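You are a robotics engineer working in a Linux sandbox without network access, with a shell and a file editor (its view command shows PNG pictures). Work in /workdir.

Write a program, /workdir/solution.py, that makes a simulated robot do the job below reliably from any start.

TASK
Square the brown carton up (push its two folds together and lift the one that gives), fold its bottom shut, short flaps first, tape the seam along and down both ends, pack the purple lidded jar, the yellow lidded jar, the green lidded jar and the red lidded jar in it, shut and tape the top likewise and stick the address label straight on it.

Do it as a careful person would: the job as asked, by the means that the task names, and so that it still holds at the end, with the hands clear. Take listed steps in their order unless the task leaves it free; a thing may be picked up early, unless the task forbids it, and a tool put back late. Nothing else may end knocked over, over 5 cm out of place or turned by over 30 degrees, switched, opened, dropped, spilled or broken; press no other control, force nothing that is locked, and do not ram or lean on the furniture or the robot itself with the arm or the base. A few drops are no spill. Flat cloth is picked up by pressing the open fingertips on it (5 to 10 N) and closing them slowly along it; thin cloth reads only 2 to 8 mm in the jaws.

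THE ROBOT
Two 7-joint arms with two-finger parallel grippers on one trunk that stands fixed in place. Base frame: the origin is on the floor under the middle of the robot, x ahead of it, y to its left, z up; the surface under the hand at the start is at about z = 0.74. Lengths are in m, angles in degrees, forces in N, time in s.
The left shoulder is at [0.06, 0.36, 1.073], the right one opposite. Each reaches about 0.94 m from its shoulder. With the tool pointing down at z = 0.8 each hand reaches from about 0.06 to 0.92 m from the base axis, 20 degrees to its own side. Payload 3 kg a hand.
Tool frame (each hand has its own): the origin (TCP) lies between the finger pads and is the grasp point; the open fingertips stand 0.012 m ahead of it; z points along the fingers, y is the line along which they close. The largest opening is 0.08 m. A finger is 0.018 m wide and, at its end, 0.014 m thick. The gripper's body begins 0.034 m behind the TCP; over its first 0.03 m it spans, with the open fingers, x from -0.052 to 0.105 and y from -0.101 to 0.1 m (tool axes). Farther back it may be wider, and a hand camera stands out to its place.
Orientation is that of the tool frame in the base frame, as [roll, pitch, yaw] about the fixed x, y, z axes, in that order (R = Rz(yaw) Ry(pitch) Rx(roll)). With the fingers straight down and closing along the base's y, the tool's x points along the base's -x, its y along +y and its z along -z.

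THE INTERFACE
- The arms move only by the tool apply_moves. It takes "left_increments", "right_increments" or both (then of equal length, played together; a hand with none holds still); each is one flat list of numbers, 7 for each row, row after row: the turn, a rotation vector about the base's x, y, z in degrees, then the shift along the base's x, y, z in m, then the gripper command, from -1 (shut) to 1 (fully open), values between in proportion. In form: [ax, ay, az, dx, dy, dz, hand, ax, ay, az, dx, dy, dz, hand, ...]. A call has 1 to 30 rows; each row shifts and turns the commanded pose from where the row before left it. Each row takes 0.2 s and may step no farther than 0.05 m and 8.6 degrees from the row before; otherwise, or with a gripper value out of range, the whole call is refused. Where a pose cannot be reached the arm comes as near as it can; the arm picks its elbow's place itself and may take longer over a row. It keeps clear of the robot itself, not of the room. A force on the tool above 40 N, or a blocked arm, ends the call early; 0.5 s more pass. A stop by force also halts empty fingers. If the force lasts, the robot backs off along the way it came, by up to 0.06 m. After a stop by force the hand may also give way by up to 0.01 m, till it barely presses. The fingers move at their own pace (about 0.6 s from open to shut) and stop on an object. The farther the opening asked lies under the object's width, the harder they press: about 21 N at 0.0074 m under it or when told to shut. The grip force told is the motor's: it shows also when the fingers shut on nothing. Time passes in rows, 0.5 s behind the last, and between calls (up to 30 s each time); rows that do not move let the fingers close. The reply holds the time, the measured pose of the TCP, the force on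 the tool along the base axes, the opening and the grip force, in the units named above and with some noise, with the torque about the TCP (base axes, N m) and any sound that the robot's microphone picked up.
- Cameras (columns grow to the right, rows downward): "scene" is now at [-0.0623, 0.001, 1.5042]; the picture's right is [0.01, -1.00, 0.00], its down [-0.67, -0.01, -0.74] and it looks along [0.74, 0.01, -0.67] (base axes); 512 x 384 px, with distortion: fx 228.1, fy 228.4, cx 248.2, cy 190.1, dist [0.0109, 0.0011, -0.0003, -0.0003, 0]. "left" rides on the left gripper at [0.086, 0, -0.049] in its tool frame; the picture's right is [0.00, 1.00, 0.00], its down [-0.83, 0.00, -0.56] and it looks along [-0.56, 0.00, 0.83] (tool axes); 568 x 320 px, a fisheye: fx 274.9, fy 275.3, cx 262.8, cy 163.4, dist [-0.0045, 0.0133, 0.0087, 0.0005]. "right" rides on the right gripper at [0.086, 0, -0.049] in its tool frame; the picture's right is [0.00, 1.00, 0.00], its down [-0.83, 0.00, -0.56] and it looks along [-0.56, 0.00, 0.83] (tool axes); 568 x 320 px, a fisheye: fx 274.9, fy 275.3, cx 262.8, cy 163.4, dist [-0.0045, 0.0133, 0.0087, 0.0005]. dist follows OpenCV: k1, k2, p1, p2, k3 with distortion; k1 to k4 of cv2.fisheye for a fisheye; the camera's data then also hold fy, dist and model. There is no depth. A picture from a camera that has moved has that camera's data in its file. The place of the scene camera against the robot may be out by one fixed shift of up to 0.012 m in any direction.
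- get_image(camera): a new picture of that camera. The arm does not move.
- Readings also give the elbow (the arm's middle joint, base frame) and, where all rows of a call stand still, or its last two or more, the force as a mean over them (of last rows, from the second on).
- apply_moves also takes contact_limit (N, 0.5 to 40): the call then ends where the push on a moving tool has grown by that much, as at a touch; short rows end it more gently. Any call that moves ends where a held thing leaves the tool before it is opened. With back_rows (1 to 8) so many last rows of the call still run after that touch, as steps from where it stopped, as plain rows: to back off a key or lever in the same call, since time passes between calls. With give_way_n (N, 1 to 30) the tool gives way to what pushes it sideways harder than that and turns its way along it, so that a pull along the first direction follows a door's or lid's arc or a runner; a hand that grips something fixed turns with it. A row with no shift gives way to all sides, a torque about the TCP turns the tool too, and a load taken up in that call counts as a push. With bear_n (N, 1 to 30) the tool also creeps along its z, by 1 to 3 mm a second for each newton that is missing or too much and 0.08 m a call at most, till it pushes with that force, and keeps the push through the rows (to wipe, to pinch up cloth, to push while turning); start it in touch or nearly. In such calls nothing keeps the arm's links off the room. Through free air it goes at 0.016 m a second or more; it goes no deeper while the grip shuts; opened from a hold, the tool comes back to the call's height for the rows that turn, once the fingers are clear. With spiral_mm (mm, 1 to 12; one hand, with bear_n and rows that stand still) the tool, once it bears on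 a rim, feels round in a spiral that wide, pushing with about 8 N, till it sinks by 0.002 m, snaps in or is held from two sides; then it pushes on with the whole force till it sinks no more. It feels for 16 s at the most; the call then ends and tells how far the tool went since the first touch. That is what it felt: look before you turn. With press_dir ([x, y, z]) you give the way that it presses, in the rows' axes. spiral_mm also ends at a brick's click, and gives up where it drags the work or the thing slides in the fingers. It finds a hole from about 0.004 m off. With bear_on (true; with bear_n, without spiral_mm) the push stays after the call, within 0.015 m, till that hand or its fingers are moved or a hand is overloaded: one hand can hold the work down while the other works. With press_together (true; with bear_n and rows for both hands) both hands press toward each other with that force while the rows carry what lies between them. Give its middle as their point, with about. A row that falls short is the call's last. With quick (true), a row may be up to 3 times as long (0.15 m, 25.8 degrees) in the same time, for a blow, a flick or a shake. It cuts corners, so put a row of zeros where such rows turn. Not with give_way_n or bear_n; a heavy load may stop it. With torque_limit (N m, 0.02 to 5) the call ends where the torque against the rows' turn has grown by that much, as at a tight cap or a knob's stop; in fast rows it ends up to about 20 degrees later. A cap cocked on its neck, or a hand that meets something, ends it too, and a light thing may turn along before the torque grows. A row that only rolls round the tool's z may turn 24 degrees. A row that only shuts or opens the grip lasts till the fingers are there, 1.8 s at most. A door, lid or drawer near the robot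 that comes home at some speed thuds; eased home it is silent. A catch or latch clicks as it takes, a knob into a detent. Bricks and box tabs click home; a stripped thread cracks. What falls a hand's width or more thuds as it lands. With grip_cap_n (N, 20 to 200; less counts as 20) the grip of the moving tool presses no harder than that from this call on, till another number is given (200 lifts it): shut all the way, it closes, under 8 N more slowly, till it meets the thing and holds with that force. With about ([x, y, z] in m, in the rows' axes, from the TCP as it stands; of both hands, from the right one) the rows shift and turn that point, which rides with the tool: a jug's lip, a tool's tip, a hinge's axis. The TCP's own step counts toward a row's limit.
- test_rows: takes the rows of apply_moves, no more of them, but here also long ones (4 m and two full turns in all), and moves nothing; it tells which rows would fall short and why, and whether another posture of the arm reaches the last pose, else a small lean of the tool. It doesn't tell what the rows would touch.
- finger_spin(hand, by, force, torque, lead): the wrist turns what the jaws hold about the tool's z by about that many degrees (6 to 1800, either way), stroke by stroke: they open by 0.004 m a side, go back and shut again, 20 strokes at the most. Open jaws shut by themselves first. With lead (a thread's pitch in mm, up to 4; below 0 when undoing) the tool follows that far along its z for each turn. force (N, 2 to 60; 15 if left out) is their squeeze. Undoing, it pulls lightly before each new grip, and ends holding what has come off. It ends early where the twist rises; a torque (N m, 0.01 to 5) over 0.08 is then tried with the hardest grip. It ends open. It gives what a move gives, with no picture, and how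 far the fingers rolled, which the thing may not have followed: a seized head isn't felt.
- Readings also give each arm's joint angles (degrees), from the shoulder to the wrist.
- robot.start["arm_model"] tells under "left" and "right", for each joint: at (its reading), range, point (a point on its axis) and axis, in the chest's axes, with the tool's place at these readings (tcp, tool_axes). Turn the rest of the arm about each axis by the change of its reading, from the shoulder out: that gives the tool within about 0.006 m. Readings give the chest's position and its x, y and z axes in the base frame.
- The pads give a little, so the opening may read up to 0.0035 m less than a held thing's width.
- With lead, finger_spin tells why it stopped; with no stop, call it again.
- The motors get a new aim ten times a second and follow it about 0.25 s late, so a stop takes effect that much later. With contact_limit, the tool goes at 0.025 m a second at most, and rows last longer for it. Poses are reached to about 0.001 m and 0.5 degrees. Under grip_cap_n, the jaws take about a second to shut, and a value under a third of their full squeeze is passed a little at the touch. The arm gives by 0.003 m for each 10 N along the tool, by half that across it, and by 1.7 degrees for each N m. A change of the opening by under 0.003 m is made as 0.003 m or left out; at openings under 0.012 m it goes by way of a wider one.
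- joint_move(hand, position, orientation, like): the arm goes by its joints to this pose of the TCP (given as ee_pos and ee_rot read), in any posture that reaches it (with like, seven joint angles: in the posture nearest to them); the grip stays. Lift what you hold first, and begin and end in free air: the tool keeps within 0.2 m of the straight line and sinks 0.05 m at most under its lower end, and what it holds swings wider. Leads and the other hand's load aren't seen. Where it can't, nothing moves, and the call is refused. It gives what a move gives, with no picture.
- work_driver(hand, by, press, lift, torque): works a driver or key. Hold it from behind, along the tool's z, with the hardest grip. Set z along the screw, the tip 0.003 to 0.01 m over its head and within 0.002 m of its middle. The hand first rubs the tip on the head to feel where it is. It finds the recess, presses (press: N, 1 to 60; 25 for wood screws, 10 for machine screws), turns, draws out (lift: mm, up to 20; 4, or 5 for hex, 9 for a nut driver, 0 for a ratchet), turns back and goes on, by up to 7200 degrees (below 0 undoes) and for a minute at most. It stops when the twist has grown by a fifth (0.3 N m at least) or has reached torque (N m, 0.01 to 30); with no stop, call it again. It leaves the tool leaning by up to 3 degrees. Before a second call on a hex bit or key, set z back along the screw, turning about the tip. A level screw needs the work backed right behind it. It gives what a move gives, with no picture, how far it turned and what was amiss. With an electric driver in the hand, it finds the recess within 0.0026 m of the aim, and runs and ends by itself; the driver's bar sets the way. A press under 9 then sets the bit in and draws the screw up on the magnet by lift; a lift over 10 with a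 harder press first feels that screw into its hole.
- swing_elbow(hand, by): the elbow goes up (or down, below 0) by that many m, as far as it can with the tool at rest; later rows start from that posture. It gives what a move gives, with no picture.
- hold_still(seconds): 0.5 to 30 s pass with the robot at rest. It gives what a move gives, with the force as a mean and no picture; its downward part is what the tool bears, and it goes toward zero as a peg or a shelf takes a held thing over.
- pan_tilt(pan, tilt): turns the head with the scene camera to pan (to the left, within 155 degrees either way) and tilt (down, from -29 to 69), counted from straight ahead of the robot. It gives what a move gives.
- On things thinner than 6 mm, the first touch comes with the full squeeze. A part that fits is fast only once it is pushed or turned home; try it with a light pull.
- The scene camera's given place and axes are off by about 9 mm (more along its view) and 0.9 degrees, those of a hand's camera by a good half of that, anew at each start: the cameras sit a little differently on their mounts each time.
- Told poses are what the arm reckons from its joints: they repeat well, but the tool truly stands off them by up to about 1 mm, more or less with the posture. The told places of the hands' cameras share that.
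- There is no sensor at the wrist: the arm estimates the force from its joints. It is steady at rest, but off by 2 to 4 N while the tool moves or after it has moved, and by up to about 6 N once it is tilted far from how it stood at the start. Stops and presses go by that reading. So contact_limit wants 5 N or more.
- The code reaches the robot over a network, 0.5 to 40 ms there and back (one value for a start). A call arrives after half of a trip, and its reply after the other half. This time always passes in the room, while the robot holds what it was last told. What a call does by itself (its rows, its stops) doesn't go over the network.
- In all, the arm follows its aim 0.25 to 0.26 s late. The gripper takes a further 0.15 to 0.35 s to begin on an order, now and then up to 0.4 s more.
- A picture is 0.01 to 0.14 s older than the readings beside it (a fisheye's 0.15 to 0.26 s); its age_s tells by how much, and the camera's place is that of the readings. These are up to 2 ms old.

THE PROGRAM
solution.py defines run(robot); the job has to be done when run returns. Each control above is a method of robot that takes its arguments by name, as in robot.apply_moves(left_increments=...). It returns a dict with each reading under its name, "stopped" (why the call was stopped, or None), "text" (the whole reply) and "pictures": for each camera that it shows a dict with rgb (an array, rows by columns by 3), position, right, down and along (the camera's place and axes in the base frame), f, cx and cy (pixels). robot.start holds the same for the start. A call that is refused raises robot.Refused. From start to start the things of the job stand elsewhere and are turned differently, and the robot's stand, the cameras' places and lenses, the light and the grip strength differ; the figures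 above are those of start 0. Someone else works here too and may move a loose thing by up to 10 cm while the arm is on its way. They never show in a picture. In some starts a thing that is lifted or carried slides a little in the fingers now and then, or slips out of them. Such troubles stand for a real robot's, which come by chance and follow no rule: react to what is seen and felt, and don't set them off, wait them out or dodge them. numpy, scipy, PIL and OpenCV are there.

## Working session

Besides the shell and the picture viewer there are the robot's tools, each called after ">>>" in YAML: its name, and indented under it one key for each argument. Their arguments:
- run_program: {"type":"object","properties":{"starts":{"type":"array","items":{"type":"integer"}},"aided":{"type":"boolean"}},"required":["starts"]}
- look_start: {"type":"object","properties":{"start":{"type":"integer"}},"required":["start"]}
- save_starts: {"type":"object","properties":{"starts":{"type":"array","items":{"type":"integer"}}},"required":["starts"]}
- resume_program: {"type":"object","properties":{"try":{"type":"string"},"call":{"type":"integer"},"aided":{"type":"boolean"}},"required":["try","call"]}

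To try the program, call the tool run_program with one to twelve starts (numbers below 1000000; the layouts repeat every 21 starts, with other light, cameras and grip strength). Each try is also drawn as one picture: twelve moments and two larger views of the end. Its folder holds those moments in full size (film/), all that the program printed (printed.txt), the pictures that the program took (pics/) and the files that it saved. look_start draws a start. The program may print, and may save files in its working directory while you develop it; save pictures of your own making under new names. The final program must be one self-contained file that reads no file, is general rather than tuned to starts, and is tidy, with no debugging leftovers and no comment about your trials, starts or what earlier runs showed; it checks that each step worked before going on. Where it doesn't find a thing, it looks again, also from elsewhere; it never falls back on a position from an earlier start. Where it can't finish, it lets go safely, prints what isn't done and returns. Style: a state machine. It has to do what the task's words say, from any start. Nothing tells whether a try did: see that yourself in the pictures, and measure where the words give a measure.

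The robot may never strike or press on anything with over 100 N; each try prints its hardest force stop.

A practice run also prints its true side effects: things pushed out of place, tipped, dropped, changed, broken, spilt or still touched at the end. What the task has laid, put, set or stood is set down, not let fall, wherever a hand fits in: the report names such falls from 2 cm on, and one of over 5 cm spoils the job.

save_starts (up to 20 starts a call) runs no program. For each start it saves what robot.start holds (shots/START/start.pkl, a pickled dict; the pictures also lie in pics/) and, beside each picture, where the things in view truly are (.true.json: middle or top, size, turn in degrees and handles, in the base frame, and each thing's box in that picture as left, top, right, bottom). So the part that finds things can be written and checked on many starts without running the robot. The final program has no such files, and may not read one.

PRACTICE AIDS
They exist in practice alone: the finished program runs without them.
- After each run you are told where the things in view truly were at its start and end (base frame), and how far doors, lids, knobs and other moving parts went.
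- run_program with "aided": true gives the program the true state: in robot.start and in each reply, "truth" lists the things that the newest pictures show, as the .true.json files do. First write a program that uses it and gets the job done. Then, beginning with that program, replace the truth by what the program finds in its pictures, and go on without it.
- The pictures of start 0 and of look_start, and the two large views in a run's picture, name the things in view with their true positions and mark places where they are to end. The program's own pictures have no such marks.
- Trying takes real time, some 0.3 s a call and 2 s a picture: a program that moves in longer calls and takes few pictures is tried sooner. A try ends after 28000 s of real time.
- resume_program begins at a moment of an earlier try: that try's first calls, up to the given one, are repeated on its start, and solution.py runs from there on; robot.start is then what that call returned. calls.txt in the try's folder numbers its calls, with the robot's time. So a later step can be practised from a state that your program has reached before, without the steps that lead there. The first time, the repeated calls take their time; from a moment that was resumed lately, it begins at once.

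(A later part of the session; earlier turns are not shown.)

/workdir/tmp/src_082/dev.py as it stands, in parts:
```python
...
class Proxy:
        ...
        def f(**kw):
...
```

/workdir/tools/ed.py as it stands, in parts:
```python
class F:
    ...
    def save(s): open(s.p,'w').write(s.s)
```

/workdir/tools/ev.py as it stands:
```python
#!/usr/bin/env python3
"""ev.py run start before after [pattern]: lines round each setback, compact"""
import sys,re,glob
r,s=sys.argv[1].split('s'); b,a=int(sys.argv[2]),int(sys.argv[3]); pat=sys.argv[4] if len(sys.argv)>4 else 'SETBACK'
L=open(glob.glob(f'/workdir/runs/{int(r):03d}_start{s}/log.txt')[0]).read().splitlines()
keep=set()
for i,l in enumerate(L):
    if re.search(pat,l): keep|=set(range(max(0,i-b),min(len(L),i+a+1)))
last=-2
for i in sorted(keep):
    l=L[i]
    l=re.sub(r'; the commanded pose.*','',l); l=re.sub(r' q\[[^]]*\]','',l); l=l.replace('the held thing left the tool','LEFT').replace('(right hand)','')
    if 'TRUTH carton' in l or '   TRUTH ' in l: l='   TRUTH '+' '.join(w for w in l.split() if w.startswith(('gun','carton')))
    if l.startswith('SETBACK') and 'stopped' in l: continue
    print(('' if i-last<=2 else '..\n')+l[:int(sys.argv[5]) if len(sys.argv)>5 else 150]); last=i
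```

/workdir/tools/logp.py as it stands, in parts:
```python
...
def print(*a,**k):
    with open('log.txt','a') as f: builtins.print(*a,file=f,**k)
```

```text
truly, parts that move: brown carton back bottom flap turns from 90 (shut) to 0 (open) degrees: 0 at the start, -88.7 to 90.4 on the way, 90 at the end; brown carton back wall turns from 90 (shut) to 0 (open) degrees: 178 at the start, 46.8 to 178 on the way, 92.4 at the end; brown carton front bottom flap turns from 90 (shut) to 0 (open) degrees: 0 at the start, -89.5 to 90.3 on the way, 90 at the end; brown carton left bottom flap turns from 90 (shut) to 0 (open) degrees: 0 at the start, 0 to 103.6 on the way, 89.7 at the end; brown carton back top flap turns from 90 (shut) to 0 (open) degrees: 0 at the start, -118.7 to 90.3 on the way, 90.2 at the end; brown carton left wall turns from 90 (shut) to 0 (open) degrees: 2 at the start, 2 to 89.6 on the way, 87.6 at the end; brown carton front top flap turns from 90 (shut) to 0 (open) degrees: 0 at the start, -119.2 to 90.3 on the way, 90.3 at the end; brown carton left top flap turns from 90 (shut) to 0 (open) degrees: 0 at the start, -103.1 to 100.3 on the way, 89.9 at the end
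Setback in fetch_label: it found no way there; nothing moved

start 62: the program ran to its end; ended at 1168 s after 602 calls; force stops 0; side effects: none; picture: runs/086_start62/film.png
truly, at the start (base frame, m): brown carton middle [0.75, 0.02, 0.742], turned -90.0 degrees; purple lidded jar middle [0.762, 0.29, 0.782], turned -98.0 degrees; brown carton inside top [0.705, 0.02, 0.813], turned -90.0 degrees; yellow lidded jar middle [0.762, 0.2, 0.782], turned -80.0 degrees; green lidded jar middle [0.848, 0.29, 0.782], turned -85.0 degrees; red lidded jar middle [0.848, 0.2, 0.782], turned -102.0 degrees; address label middle [0.859, -0.31, 0.815], turned -90.0 degrees; brown carton right bottom flap middle [0.668, -0.145, 0.744], turned to -0.0 degrees (shut 90.0, open 0.0); brown carton back bottom flap middle [0.664, -0.12, 0.751], turned to 0.0 degrees (shut 90.0, open 0.0); brown carton back wall middle [0.75, -0.12, 0.751], turned to 178.0 degrees (shut 90.0, open 0.0); red tape gun middle [0.745, -0.425, 0.769], turned 10.0 degrees; parcel board middle [0.805, 0.245, 0.745], turned -90.0 degrees; brown carton front bottom flap middle [0.664, 0.02, 0.742], turned to 0.0 degrees (shut 90.0, open 0.0); brown carton back top flap middle [0.836, -0.12, 0.751], turned to 0.0 degrees (shut 90.0, open 0.0); brown carton left bottom flap middle [0.668, 0.045, 0.748], turned to 0.0 degrees (shut 90.0, open 0.0); label feeder middle [0.885, -0.31, 0.777], turned -90.0 degrees
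truly, at the end (base frame, m): brown carton middle [0.633, -0.15, 0.792], turned 172.0 degrees; address label middle [0.634, -0.106, 0.845], turned -99.0 degrees; brown carton front top flap middle [0.638, -0.115, 0.843], turned to 90.3 degrees (shut 90.0, open 0.0); brown carton right top flap middle [0.579, -0.069, 0.839], turned to 89.9 degrees (shut 90.0, open 0.0); brown carton right wall middle [0.544, -0.065, 0.792], turned to 87.5 degrees (shut 90.0, open 0.0); brown carton left top flap middle [0.7, -0.088, 0.839], turned to 89.9 degrees (shut 90.0, open 0.0); brown carton back top flap middle [0.642, -0.042, 0.843], turned to 90.2 degrees (shut 90.0, open 0.0); brown carton left wall middle [0.736, -0.091, 0.792], turned to 87.5 degrees (shut 90.0, open 0.0); red tape gun middle [0.748, -0.427, 0.769], turned 9.0 degrees; brown carton back wall middle [0.647, -0.007, 0.792], turned to 92.5 degrees (shut 90.0, open 0.0); parcel board middle [0.805, 0.245, 0.745], turned -90.0 degrees
truly, parts that move: brown carton right bottom flap turns from 90 (shut) to 0 (open) degrees: -0 at the start, -0 to 101.1 on the way, 89.7 at the end; brown carton back bottom flap turns from 90 (shut) to 0 (open) degrees: 0 at the start, -89.8 to 90.5 on the way, 90 at the end; brown carton back wall turns from 90 (shut) to 0 (open) degrees: 178 at the start, 47.7 to 178 on the way, 92.5 at the end; brown carton front bottom flap turns from 90 (shut) to 0 (open) degrees: 0 at the start, -89.3 to 90.3 on the way, 90 at the end; brown carton back top flap turns from 90 (shut) to 0 (open) degrees: 0 at the start, -118.8 to 90.5 on the way, 90.2 at the end; brown carton left bottom flap turns from 90 (shut) to 0 (open) degrees: 0 at the start, 0 to 104.5 on the way, 89.7 at the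 end; brown carton left wall turns from 90 (shut) to 0 (open) degrees: 2 at the start, 2 to 89 on the way, 87.5 at the end; brown carton right wall turns from 90 (shut) to 0 (open) degrees: 2 at the start, 2 to 132.3 on the way, 87.5 at the end
Setback in carry_gun: the tape gun has slid in the fingers
Setback in bring_gun: the right hand fell short of its aim

start 64: the program ran to its end; ended at 932 s after 489 calls; force stops 0; side effects: none; picture: runs/086_start64/film.png
truly, at the start (base frame, m): brown carton middle [0.724, 0.006, 0.742], turned -105.0 degrees; purple lidded jar middle [0.762, 0.29, 0.782], turned -98.0 degrees; brown carton inside top [0.681, 0.017, 0.813], turned -105.0 degrees; yellow lidded jar middle [0.762, 0.2, 0.782], turned -80.0 degrees; green lidded jar middle [0.848, 0.29, 0.782], turned -85.0 degrees; red lidded jar middle [0.848, 0.2, 0.782], turned -102.0 degrees; address label middle [0.849, -0.3, 0.815], turned -83.0 degrees; brown carton back bottom flap middle [0.605, -0.108, 0.751], turned to 0.0 degrees (shut 90.0, open 0.0); brown carton right bottom flap middle [0.602, -0.133, 0.744], turned to -0.0 degrees (shut 90.0, open 0.0); brown carton back wall middle [0.688, -0.13, 0.751], turned to 178.0 degrees (shut 90.0, open 0.0); brown carton front bottom flap middle [0.64, 0.028, 0.742], turned to 0.0 degrees (shut 90.0, open 0.0); brown carton left bottom flap middle [0.65, 0.051, 0.748], turned to 0.0 degrees (shut 90.0, open 0.0); brown carton back top flap middle [0.772, -0.152, 0.751], turned to 0.0 degrees (shut 90.0, open 0.0); brown carton left wall middle [0.73, 0.03, 0.748], turned to 2.0 degrees (shut 90.0, open 0.0); brown carton front top flap middle [0.807, -0.016, 0.742], turned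 to 0.0 degrees (shut 90.0, open 0.0); brown carton left top flap middle [0.81, 0.009, 0.748], turned to 0.0 degrees (shut 90.0, open 0.0)
truly, at the end (base frame, m): brown carton middle [0.634, -0.148, 0.792], turned 172.0 degrees; address label middle [0.637, -0.103, 0.845], turned -98.0 degrees; brown carton front top flap middle [0.64, -0.113, 0.843], turned to 90.3 degrees (shut 90.0, open 0.0); brown carton right top flap middle [0.582, -0.066, 0.839], turned to 89.9 degrees (shut 90.0, open 0.0); brown carton right wall middle [0.546, -0.062, 0.792], turned to 87.6 degrees (shut 90.0, open 0.0); brown carton left top flap middle [0.702, -0.087, 0.839], turned to 89.9 degrees (shut 90.0, open 0.0); brown carton back top flap middle [0.644, -0.04, 0.843], turned to 90.2 degrees (shut 90.0, open 0.0); brown carton left wall middle [0.738, -0.09, 0.792], turned to 87.6 degrees (shut 90.0, open 0.0); red tape gun middle [0.751, -0.439, 0.769], turned 14.0 degrees; brown carton back wall middle [0.65, -0.005, 0.792], turned to 92.4 degrees (shut 90.0, open 0.0); parcel board middle [0.805, 0.245, 0.745], turned -90.0 degrees
truly, parts that move: brown carton back bottom flap turns from 90 (shut) to 0 (open) degrees: 0 at the start, -89.4 to 90.4 on the way, 90 at the end; brown carton right bottom flap turns from 90 (shut) to 0 (open) degrees: -0 at the start, -0 to 99.6 on the way, 89.7 at the end; brown carton back wall turns from 90 (shut) to 0 (open) degrees: 178 at the start, 46.9 to 178 on the way, 92.4 at the end; brown carton front bottom flap turns from 90 (shut) to 0 (open) degrees: 0 at the start, -88.9 to 90.3 on the way, 90 at the end; brown carton left bottom flap turns from 90 (shut) to 0 (open) degrees: 0 at the start, 0 to 102.6 on the way, 89.7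 at the end; brown carton back top flap turns from 90 (shut) to 0 (open) degrees: 0 at the start, -118.7 to 90.5 on the way, 90.2 at the end; brown carton left wall turns from 90 (shut) to 0 (open) degrees: 2 at the start, 2 to 89.7 on the way, 87.6 at the end; brown carton front top flap turns from 90 (shut) to 0 (open) degrees: 0 at the start, -118.5 to 90.3 on the way, 90.3 at the end

start 65: the program ran to its end; ended at 965 s after 507 calls; force stops 0; side effects: none; picture: runs/086_start65/film.png
truly, at the start (base frame, m): brown carton middle [0.735, 0.008, 0.742], turned -83.0 degrees; purple lidded jar middle [0.752, 0.287, 0.782], turned -87.0 degrees; brown carton inside top [0.691, 0.003, 0.813], turned -83.0 degrees; yellow lidded jar middle [0.769, 0.199, 0.782], turned -69.0 degrees; green lidded jar middle [0.836, 0.303, 0.782], turned -74.0 degrees; red lidded jar middle [0.854, 0.215, 0.782], turned -91.0 degrees; address label middle [0.851, -0.284, 0.815], turned -87.0 degrees; brown carton back bottom flap middle [0.665, -0.141, 0.751], turned to 0.0 degrees (shut 90.0, open 0.0); brown carton back wall middle [0.751, -0.131, 0.751], turned to 178.0 degrees (shut 90.0, open 0.0); brown carton front bottom flap middle [0.649, -0.002, 0.742], turned to 0.0 degrees (shut 90.0, open 0.0); brown carton left bottom flap middle [0.65, 0.024, 0.748], turned to 0.0 degrees (shut 90.0, open 0.0); parcel board middle [0.803, 0.251, 0.745], turned -79.0 degrees; brown carton left wall middle [0.732, 0.033, 0.748], turned to 2.0 degrees (shut 90.0, open 0.0); brown carton back top flap middle [0.837, -0.121, 0.751], turned to 0.0 degrees (shut 90.0, open 0.0); brown carton front top flap middle [0.821, 0.018, 0.742], turned to 0.0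 degrees (shut 90.0, open 0.0); brown carton left top flap middle [0.814, 0.043, 0.748], turned to 0.0 degrees (shut 90.0, open 0.0)
truly, at the end (base frame, m): brown carton middle [0.699, -0.075, 0.861], turned 3.0 degrees; purple lidded jar middle [0.752, 0.287, 0.782], turned -87.0 degrees; brown carton inside top [0.695, -0.003, 0.906], turned 3.0 degrees; yellow lidded jar middle [0.769, 0.199, 0.782], turned -69.0 degrees; green lidded jar middle [0.836, 0.303, 0.782], turned -74.0 degrees; red lidded jar middle [0.854, 0.215, 0.782], turned -91.0 degrees; address label middle [0.851, -0.284, 0.815], turned -87.0 degrees; red tape gun middle [0.678, -0.302, 0.789], turned -100.0 degrees; brown carton front bottom flap middle [0.697, -0.047, 0.935], turned to 51.2 degrees (shut 90.0, open 0.0); brown carton back bottom flap middle [0.693, 0.041, 0.934], turned to 51.2 degrees (shut 90.0, open 0.0); brown carton back wall middle [0.692, 0.069, 0.861], turned to 90.1 degrees (shut 90.0, open 0.0); brown carton left bottom flap middle [0.634, -0.006, 0.91], turned to 86.8 degrees (shut 90.0, open 0.0); brown carton left wall middle [0.598, -0.007, 0.861], turned to 89.9 degrees (shut 90.0, open 0.0); brown carton front top flap middle [0.699, -0.075, 0.775], turned to -1.3 degrees (shut 90.0, open 0.0); brown carton back top flap middle [0.692, 0.068, 0.775], turned to 1.6 degrees (shut 90.0, open 0.0); brown carton right bottom flap middle [0.756, 0.0, 0.91], turned to 86.8 degrees (shut 90.0, open 0.0)
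truly, parts that move: brown carton back bottom flap turns from 90 (shut) to 0 (open) degrees: 0 at the start, -88.5 to 90.6 on the way, 51.2 at the end; brown carton back wall turns from 90 (shut) to 0 (open) degrees: 178 at the start, 47 to 178 on the way, 90.1 at the end; brown carton front bottom flap turns from 90 (shut) to 0 (open) degrees: 0 at the start, -88.8 to 90.3 on the way, 51.2 at the end; brown carton left bottom flap turns from 90 (shut) to 0 (open) degrees: 0 at the start, 0 to 103.5 on the way, 86.8 at the end; brown carton left wall turns from 90 (shut) to 0 (open) degrees: 2 at the start, 2 to 90.1 on the way, 89.9 at the end; brown carton back top flap turns from 90 (shut) to 0 (open) degrees: 0 at the start, -0.9 to 1.9 on the way, 1.6 at the end; brown carton front top flap turns from 90 (shut) to 0 (open) degrees: 0 at the start, -1.8 to 5 on the way, -1.3 at the end; brown carton left top flap turns from 90 (shut) to 0 (open) degrees: 0 at the start, 0 to 0 on the way, 0 at the end
Setback in tape_far_end: the tape gun has slid in the fingers
Setback in return_gun: stopped in row 30 (right hand): the held thing left the tool; the commanded pose is now the measured one
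Setback in seize_gun: the fingers have not taken the stray gun
Setback in seize_gun: the fingers have not taken the stray gun
Setback in seize_gun: the fingers have not taken the stray gun
Setback in seize_gun: the fingers have not taken the stray gun
Setback in seize_gun: the fingers have not taken the stray gun
Setback in seize_gun: the fingers have not taken the stray gun
Setback in seize_gun: the fingers have not taken the stray gun
Setback in seize_gun: the fingers have not taken the stray gun
Setback in seize_gun: the fingers have not taken the stray gun
Setback in seize_gun: the fingers have not taken the stray gun
Setback in seize_gun: the fingers have not taken the stray gun
Not done: shutting and taping the bottom; packing the purple jar; packing the yellow jar; packing the green jar; packing the red jar; shutting and taping the top; putting the tape gun back; sticking the label on straight

start 66: the program ran to its end; ended at 950 s after 512 calls; force stops 0; side effects: none; picture: runs/086_start66/film.png
truly, at the start (base frame, m): brown carton middle [0.722, -0.006, 0.742], turned -103.0 degrees; purple lidded jar middle [0.748, 0.287, 0.782], turned -85.0 degrees; brown carton inside top [0.678, 0.004, 0.813], turned -103.0 degrees; yellow lidded jar middle [0.768, 0.199, 0.782], turned -67.0 degrees; green lidded jar middle [0.832, 0.306, 0.782], turned -72.0 degrees; red lidded jar middle [0.852, 0.218, 0.782], turned -89.0 degrees; address label middle [0.848, -0.295, 0.815], turned -93.0 degrees; brown carton back bottom flap middle [0.606, -0.123, 0.751], turned to 0.0 degrees (shut 90.0, open 0.0); brown carton right bottom flap middle [0.604, -0.148, 0.744], turned to -0.0 degrees (shut 90.0, open 0.0); brown carton back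 wall middle [0.69, -0.142, 0.751], turned to 178.0 degrees (shut 90.0, open 0.0); brown carton front bottom flap middle [0.637, 0.014, 0.742], turned to 0.0 degrees (shut 90.0, open 0.0); parcel board middle [0.8, 0.253, 0.745], turned -77.0 degrees; brown carton left bottom flap middle [0.647, 0.037, 0.748], turned to 0.0 degrees (shut 90.0, open 0.0); brown carton back top flap middle [0.774, -0.162, 0.751], turned to 0.0 degrees (shut 90.0, open 0.0); brown carton left wall middle [0.727, 0.018, 0.748], turned to 2.0 degrees (shut 90.0, open 0.0); brown carton front top flap middle [0.806, -0.026, 0.742], turned to 0.0 degrees (shut 90.0, open 0.0)
truly, at the end (base frame, m): brown carton middle [0.633, -0.15, 0.792], turned 173.0 degrees; address label middle [0.636, -0.107, 0.845], turned -97.0 degrees; brown carton front top flap middle [0.637, -0.115, 0.843], turned to 90.3 degrees (shut 90.0, open 0.0); brown carton right top flap middle [0.579, -0.07, 0.839], turned to 89.9 degrees (shut 90.0, open 0.0); brown carton right wall middle [0.544, -0.066, 0.792], turned to 88.2 degrees (shut 90.0, open 0.0); brown carton back top flap middle [0.642, -0.042, 0.843], turned to 90.2 degrees (shut 90.0, open 0.0); brown carton left top flap middle [0.7, -0.087, 0.839], turned to 89.9 degrees (shut 90.0, open 0.0); red tape gun middle [0.748, -0.423, 0.769], turned 9.0 degrees; brown carton left wall middle [0.736, -0.09, 0.792], turned to 88.2 degrees (shut 90.0, open 0.0); brown carton back wall middle [0.647, -0.007, 0.792], turned to 91.8 degrees (shut 90.0, open 0.0); parcel board middle [0.8, 0.253, 0.745], turned -77.0 degrees
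truly, parts that move: brown carton back bottom flap turns from 90 (shut) to 0 (open) degrees: 0 at the start, -88.8 to 90.3 on the way, 90 at the end; brown carton right bottom flap turns from 90 (shut) to 0 (open) degrees: -0 at the start, -0 to 100.8 on the way, 89.7 at the end; brown carton back wall turns from 90 (shut) to 0 (open) degrees: 178 at the start, 47.3 to 178 on the way, 91.8 at the end; brown carton front bottom flap turns from 90 (shut) to 0 (open) degrees: 0 at the start, -89.5 to 90.3 on the way, 90 at the end; brown carton left bottom flap turns from 90 (shut) to 0 (open) degrees: 0 at the start, 0 to 103.5 on the way, 89.7 at the end; brown carton back top flap turns from 90 (shut) to 0 (open) degrees: 0 at the start, -118.1 to 90.6 on the way, 90.2 at the end; brown carton left wall turns from 90 (shut) to 0 (open) degrees: 2 at the start, 2 to 89.5 on the way, 88.2 at the end; brown carton front top flap turns from 90 (shut) to 0 (open) degrees: 0 at the start, -119.4 to 90.3 on the way, 90.3 at the end
Setback in take_jar: stopped in row 3 (left hand): the held thing left the tool; the commanded pose is now the measured one
```

```bash
cd /workdir; python3 tools/ev.py 86s1 4 12 'SETBACK carry' 140 | grep -v 'GUN None\|find:\|withdraw'; grep -m3 'GUN \[' runs/086_start1/log.txt | tail -1; grep -m2 -B4 'SETBACK seize' runs/086_start1/log.txt | cut -c1-150 | tail -5; echo; python3 tools/ev.py 86s11 4 2 'SETBACK carry' 140; grep -m5 'GUN None' runs/086_start11/log.txt; echo;  python3 tools/ev.py 86s65 6 2 'SETBACK (tape|return)' 140;  grep -m2 -B6 'SETBACK seize' runs/086_start65/log.txt | cut -c1-150 | tail -7; echo; python3 tools/ev.py 86s62 3 2 'SETBACK' 200
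```

```text
..
== carry_gun (after call 154)
155 t288 carry_gun:1378 |R [676,-243,970] F[-0.4,1.8,-6.4] g22.0
   HANDLE_SEATED True score [[0.63,0.63]] 
157 t290 carry_gun:1380 |R [800,-227,1032] F[-1.6,2.8,-2.0] g0.0 STOP stopped in row 4 : LEFT
   TRUTH carton[645,-151,861]y-5t90
== recover (after call 160)
161 t292 recover:950 |L [595,-74,933] F[-1.4,2.3,9.5] g79.9 |R [800,-227,1032] F[-1.8,2.9,-2.0] g0.0
== take_stock (after call 165)
   CARTON [648,-79] yaw -5.6 skew -1.4 [52,52,80,80] score [[0.44]] ERR [0.0,-0.4,-0.0]
== seize_gun (after call 169)
   GUN [818,-201,771] ypr [188,-22,269] score [[0.51]] ERR [0.9,-0.4,-0.5,-0.0]
218 t413 seize_gun:1510 |R [695,-227,1050] F[2.0,0.6,0.0] g79.8
219 t414 seize_gun:1511 |R [695,-227,1050] F[1.3,1.9,-1.7] g59.7
220 t426 seize_gun:1512 |R [810,-202,828] F[0.3,1.3,-1.3] g59.7 STOP stopped in row 7 (right hand): the force on the tool changed by as much as was as
221 t428 grasp:998 |R [810,-202,828] F[0.9,1.1,-2.4] g0.0
SETBACK seize_gun the fingers have not taken the stray gun

..
== carry_gun (after call 148)
149 t274 carry_gun:1378 |R [681,-246,972] F[-1.2,-4.4,-3.7] g22.1
   HANDLE_SEATED True score [[0.6,0.59]] 
151 t277 carry_gun:1380 |R [826,-87,1049] F[0.0,-3.5,-0.5] g0.0 STOP stopped in row 7 : LEFT
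   TRUTH carton[647,-154,861]y-4t90
== recover (after call 154)
   GUN None score [[0.15]] 
   GUN None score [[0.11]] 
   GUN None score [[0]] 
   GUN None score [[0.15]] 
   GUN None score [[0.21]] 

..
== carry_gun (after call 148)
149 t263 carry_gun:1378 |R [679,-240,971] F[-0.8,-1.0,-3.7] g21.8
   HANDLE_SEATED True score [[0.67,0.67]] 
151 t265 carry_gun:1380 |R [826,-83,1050] F[0.3,-1.5,2.1] g21.8
== tape_far_end (after call 151)
   HANDLE_SEATED False score [[0.13,0.1]] 
SETBACK tape_far_end the tape gun has slid in the fingers
   TRUTH carton[646,-145,861]y-5t90 gun[826,-85,888]y-151t86
== recover (after call 155)
156 t266 recover:950 |L [594,-70,928] F[-3.3,2.1,26.7] g78.4 |R [825,-83,1050] F[0.9,-1.0,3.3] g21.8
157 t269 recover:956 |R [826,-82,1168] F[-0.4,0.2,-4.6] g21.8
== return_gun (after call 157) jut 0.0 hang 0.0
158 t270 return_gun:1478 |R [808,-285,1169] F[-0.8,-0.1,-3.3] g21.8
159 t277 return_gun:1479 |R [648,-467,1076] F[-0.1,0.6,0.9] g0.0 STOP stopped in row 30 : LEFT
   TRUTH carton[646,-146,861]y-4t90
== recover (after call 162)
215 t380 find:1030 |R [761,-280,1040] F[0.0,0.0,0.1] g79.5
   GUN [693,-213,772] ypr [-99,-21,271] score [[0.49]] ERR [0.6,-1.2,0.1,1.1]
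218 t392 seize_gun:1510 |R [596,-244,1050] F[0.1,-0.1,0.3] g79.5 q[9,1,4,120,0,58,111]
219 t393 seize_gun:1511 |R [596,-244,1050] F[1.4,0.7,0.4] g60.7 q[60,7,-46,115,-10,67,118]
220 t402 seize_gun:1512 |R [696,-191,892] F[-0.1,0.8,4.8] g60.7 q[44,39,-31,96,7,57,112] T[0.51,0.05,0.11] STOP stopped in row 6 (right hand): the for
221 t405 grasp:998 |R [696,-191,892] F[0.5,-0.3,5.5] g0.0 q[45,39,-32,95,7,57,112] T[0.61,-0.05,-0.06]
SETBACK seize_gun the fingers have not taken the stray gun

..
== carry_gun (after call 403)
404 t744 carry_gun:1378 |R [658,-246,972] F[-4.2,-0.5,0.9] g31.1 T[0.55,1.54,-0.25]
   HANDLE_SEATED False score [[0.29,0.15]] 
SETBACK carry_gun the tape gun has slid in the fingers
   TRUTH carton[634,-148,792]y172t90 gun[629,-238,853]y161t92
== recover (after call 408)
..
462 t884 bring_gun:1532 |R [668,-453,862] F[-13.7,-0.5,0.7] g42.8 T[0.27,-0.02,1.52]
463 t889 set_down:1007 |R [666,-452,783] F[-13.8,1.9,0.7] g34.7 T[-0.46,-0.24,0.86] STOP stopped in row 23 : the force on the tool changed by as much as was asked
464 t891 set_down:1009 |R [664,-450,783] F[-1.4,1.9,-0.5] g48.3 >> right hand out of reach, approached as far as the arm can: row 1 (row 1: the arm can't take that pose from this posture; short by 0.0
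SETBACK bring_gun the right hand fell short of its aim
   TRUTH carton[634,-148,792]y172t90 gun[712,-401,769]y25t0
== recover (after call 467)
```

```bash
cd /workdir && python3 - <<'E'
from PIL import Image
import glob
ims=[]
for s in (1,11,65):
    fs=sorted(glob.glob(f'runs/086_start{s}/film/*.png'))
    print([f.split('/')[-1] for f in fs][-3:])
    im=Image.open(fs[-1]).convert('RGB'); print(im.size)
    ims.append(im.resize((520,int(520*im.size[1]/im.size[0]))))
W=Image.new('RGB',(1560,ims[0].size[1]))
for i,m in enumerate(ims): W.paste(m,(520*i,0))
W.save('tmp/a.png')
E
```

```text
['09_917s.png', '10_1056s.png', '11_1139s.png']
(640, 400)
['09_701s.png', '10_754s.png', '11_803s.png']
(640, 400)
['09_819s.png', '10_895s.png', '11_965s.png']
(640, 400)
```

View /workdir/tmp/a.png

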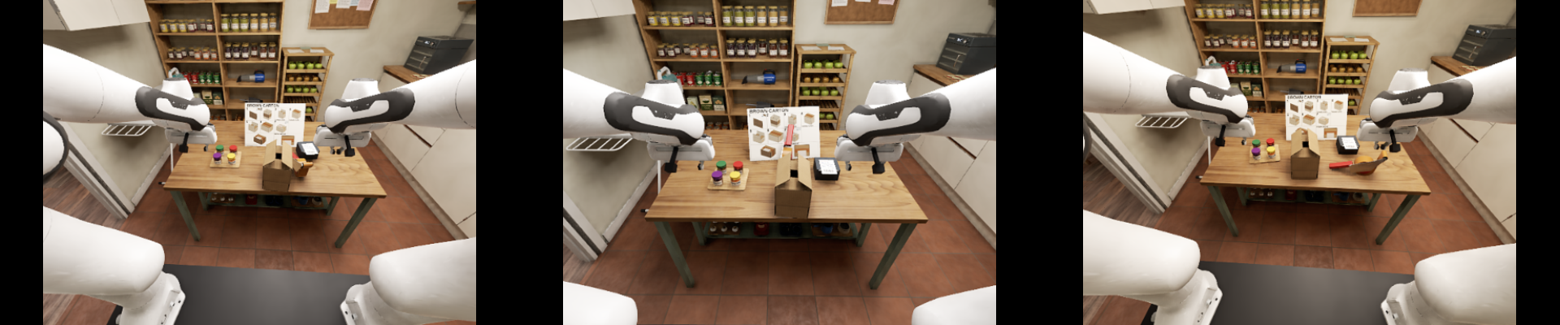

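```bash
cd /workdir; wc -l src/*.py; ls runs | tail -15
```

```text
Run 057: long replays on start 0 can diverge (random slips). Label pinch at pitch 42 w/ raise 20mm OK (use swing like=(-50,57,58,108,-135,25,10)).
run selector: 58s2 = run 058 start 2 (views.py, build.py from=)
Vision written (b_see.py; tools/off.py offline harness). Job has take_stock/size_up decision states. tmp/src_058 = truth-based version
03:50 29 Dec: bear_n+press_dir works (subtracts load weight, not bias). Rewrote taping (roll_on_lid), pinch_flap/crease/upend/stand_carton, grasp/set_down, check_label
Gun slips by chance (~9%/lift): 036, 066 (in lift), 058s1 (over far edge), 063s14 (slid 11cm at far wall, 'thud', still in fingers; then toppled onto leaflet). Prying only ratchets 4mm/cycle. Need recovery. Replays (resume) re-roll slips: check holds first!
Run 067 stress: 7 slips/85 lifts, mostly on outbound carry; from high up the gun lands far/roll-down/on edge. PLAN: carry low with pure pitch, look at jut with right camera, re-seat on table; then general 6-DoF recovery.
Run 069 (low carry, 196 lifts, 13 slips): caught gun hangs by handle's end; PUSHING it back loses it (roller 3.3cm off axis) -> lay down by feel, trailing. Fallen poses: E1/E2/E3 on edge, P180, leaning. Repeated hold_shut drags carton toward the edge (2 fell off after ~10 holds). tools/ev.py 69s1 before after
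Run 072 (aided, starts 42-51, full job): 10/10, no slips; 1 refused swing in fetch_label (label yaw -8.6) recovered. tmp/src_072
   302 src/a_base.py
   568 src/b_see.py
   913 src/c_job.py
   276 src/dev.py
  2059 total
084_start64
084_start66
085_start43
085_start47
085_start66
086_start0
086_start1
086_start11
086_start14
086_start58
086_start60
086_start62
086_start64
086_start65
086_start66
```

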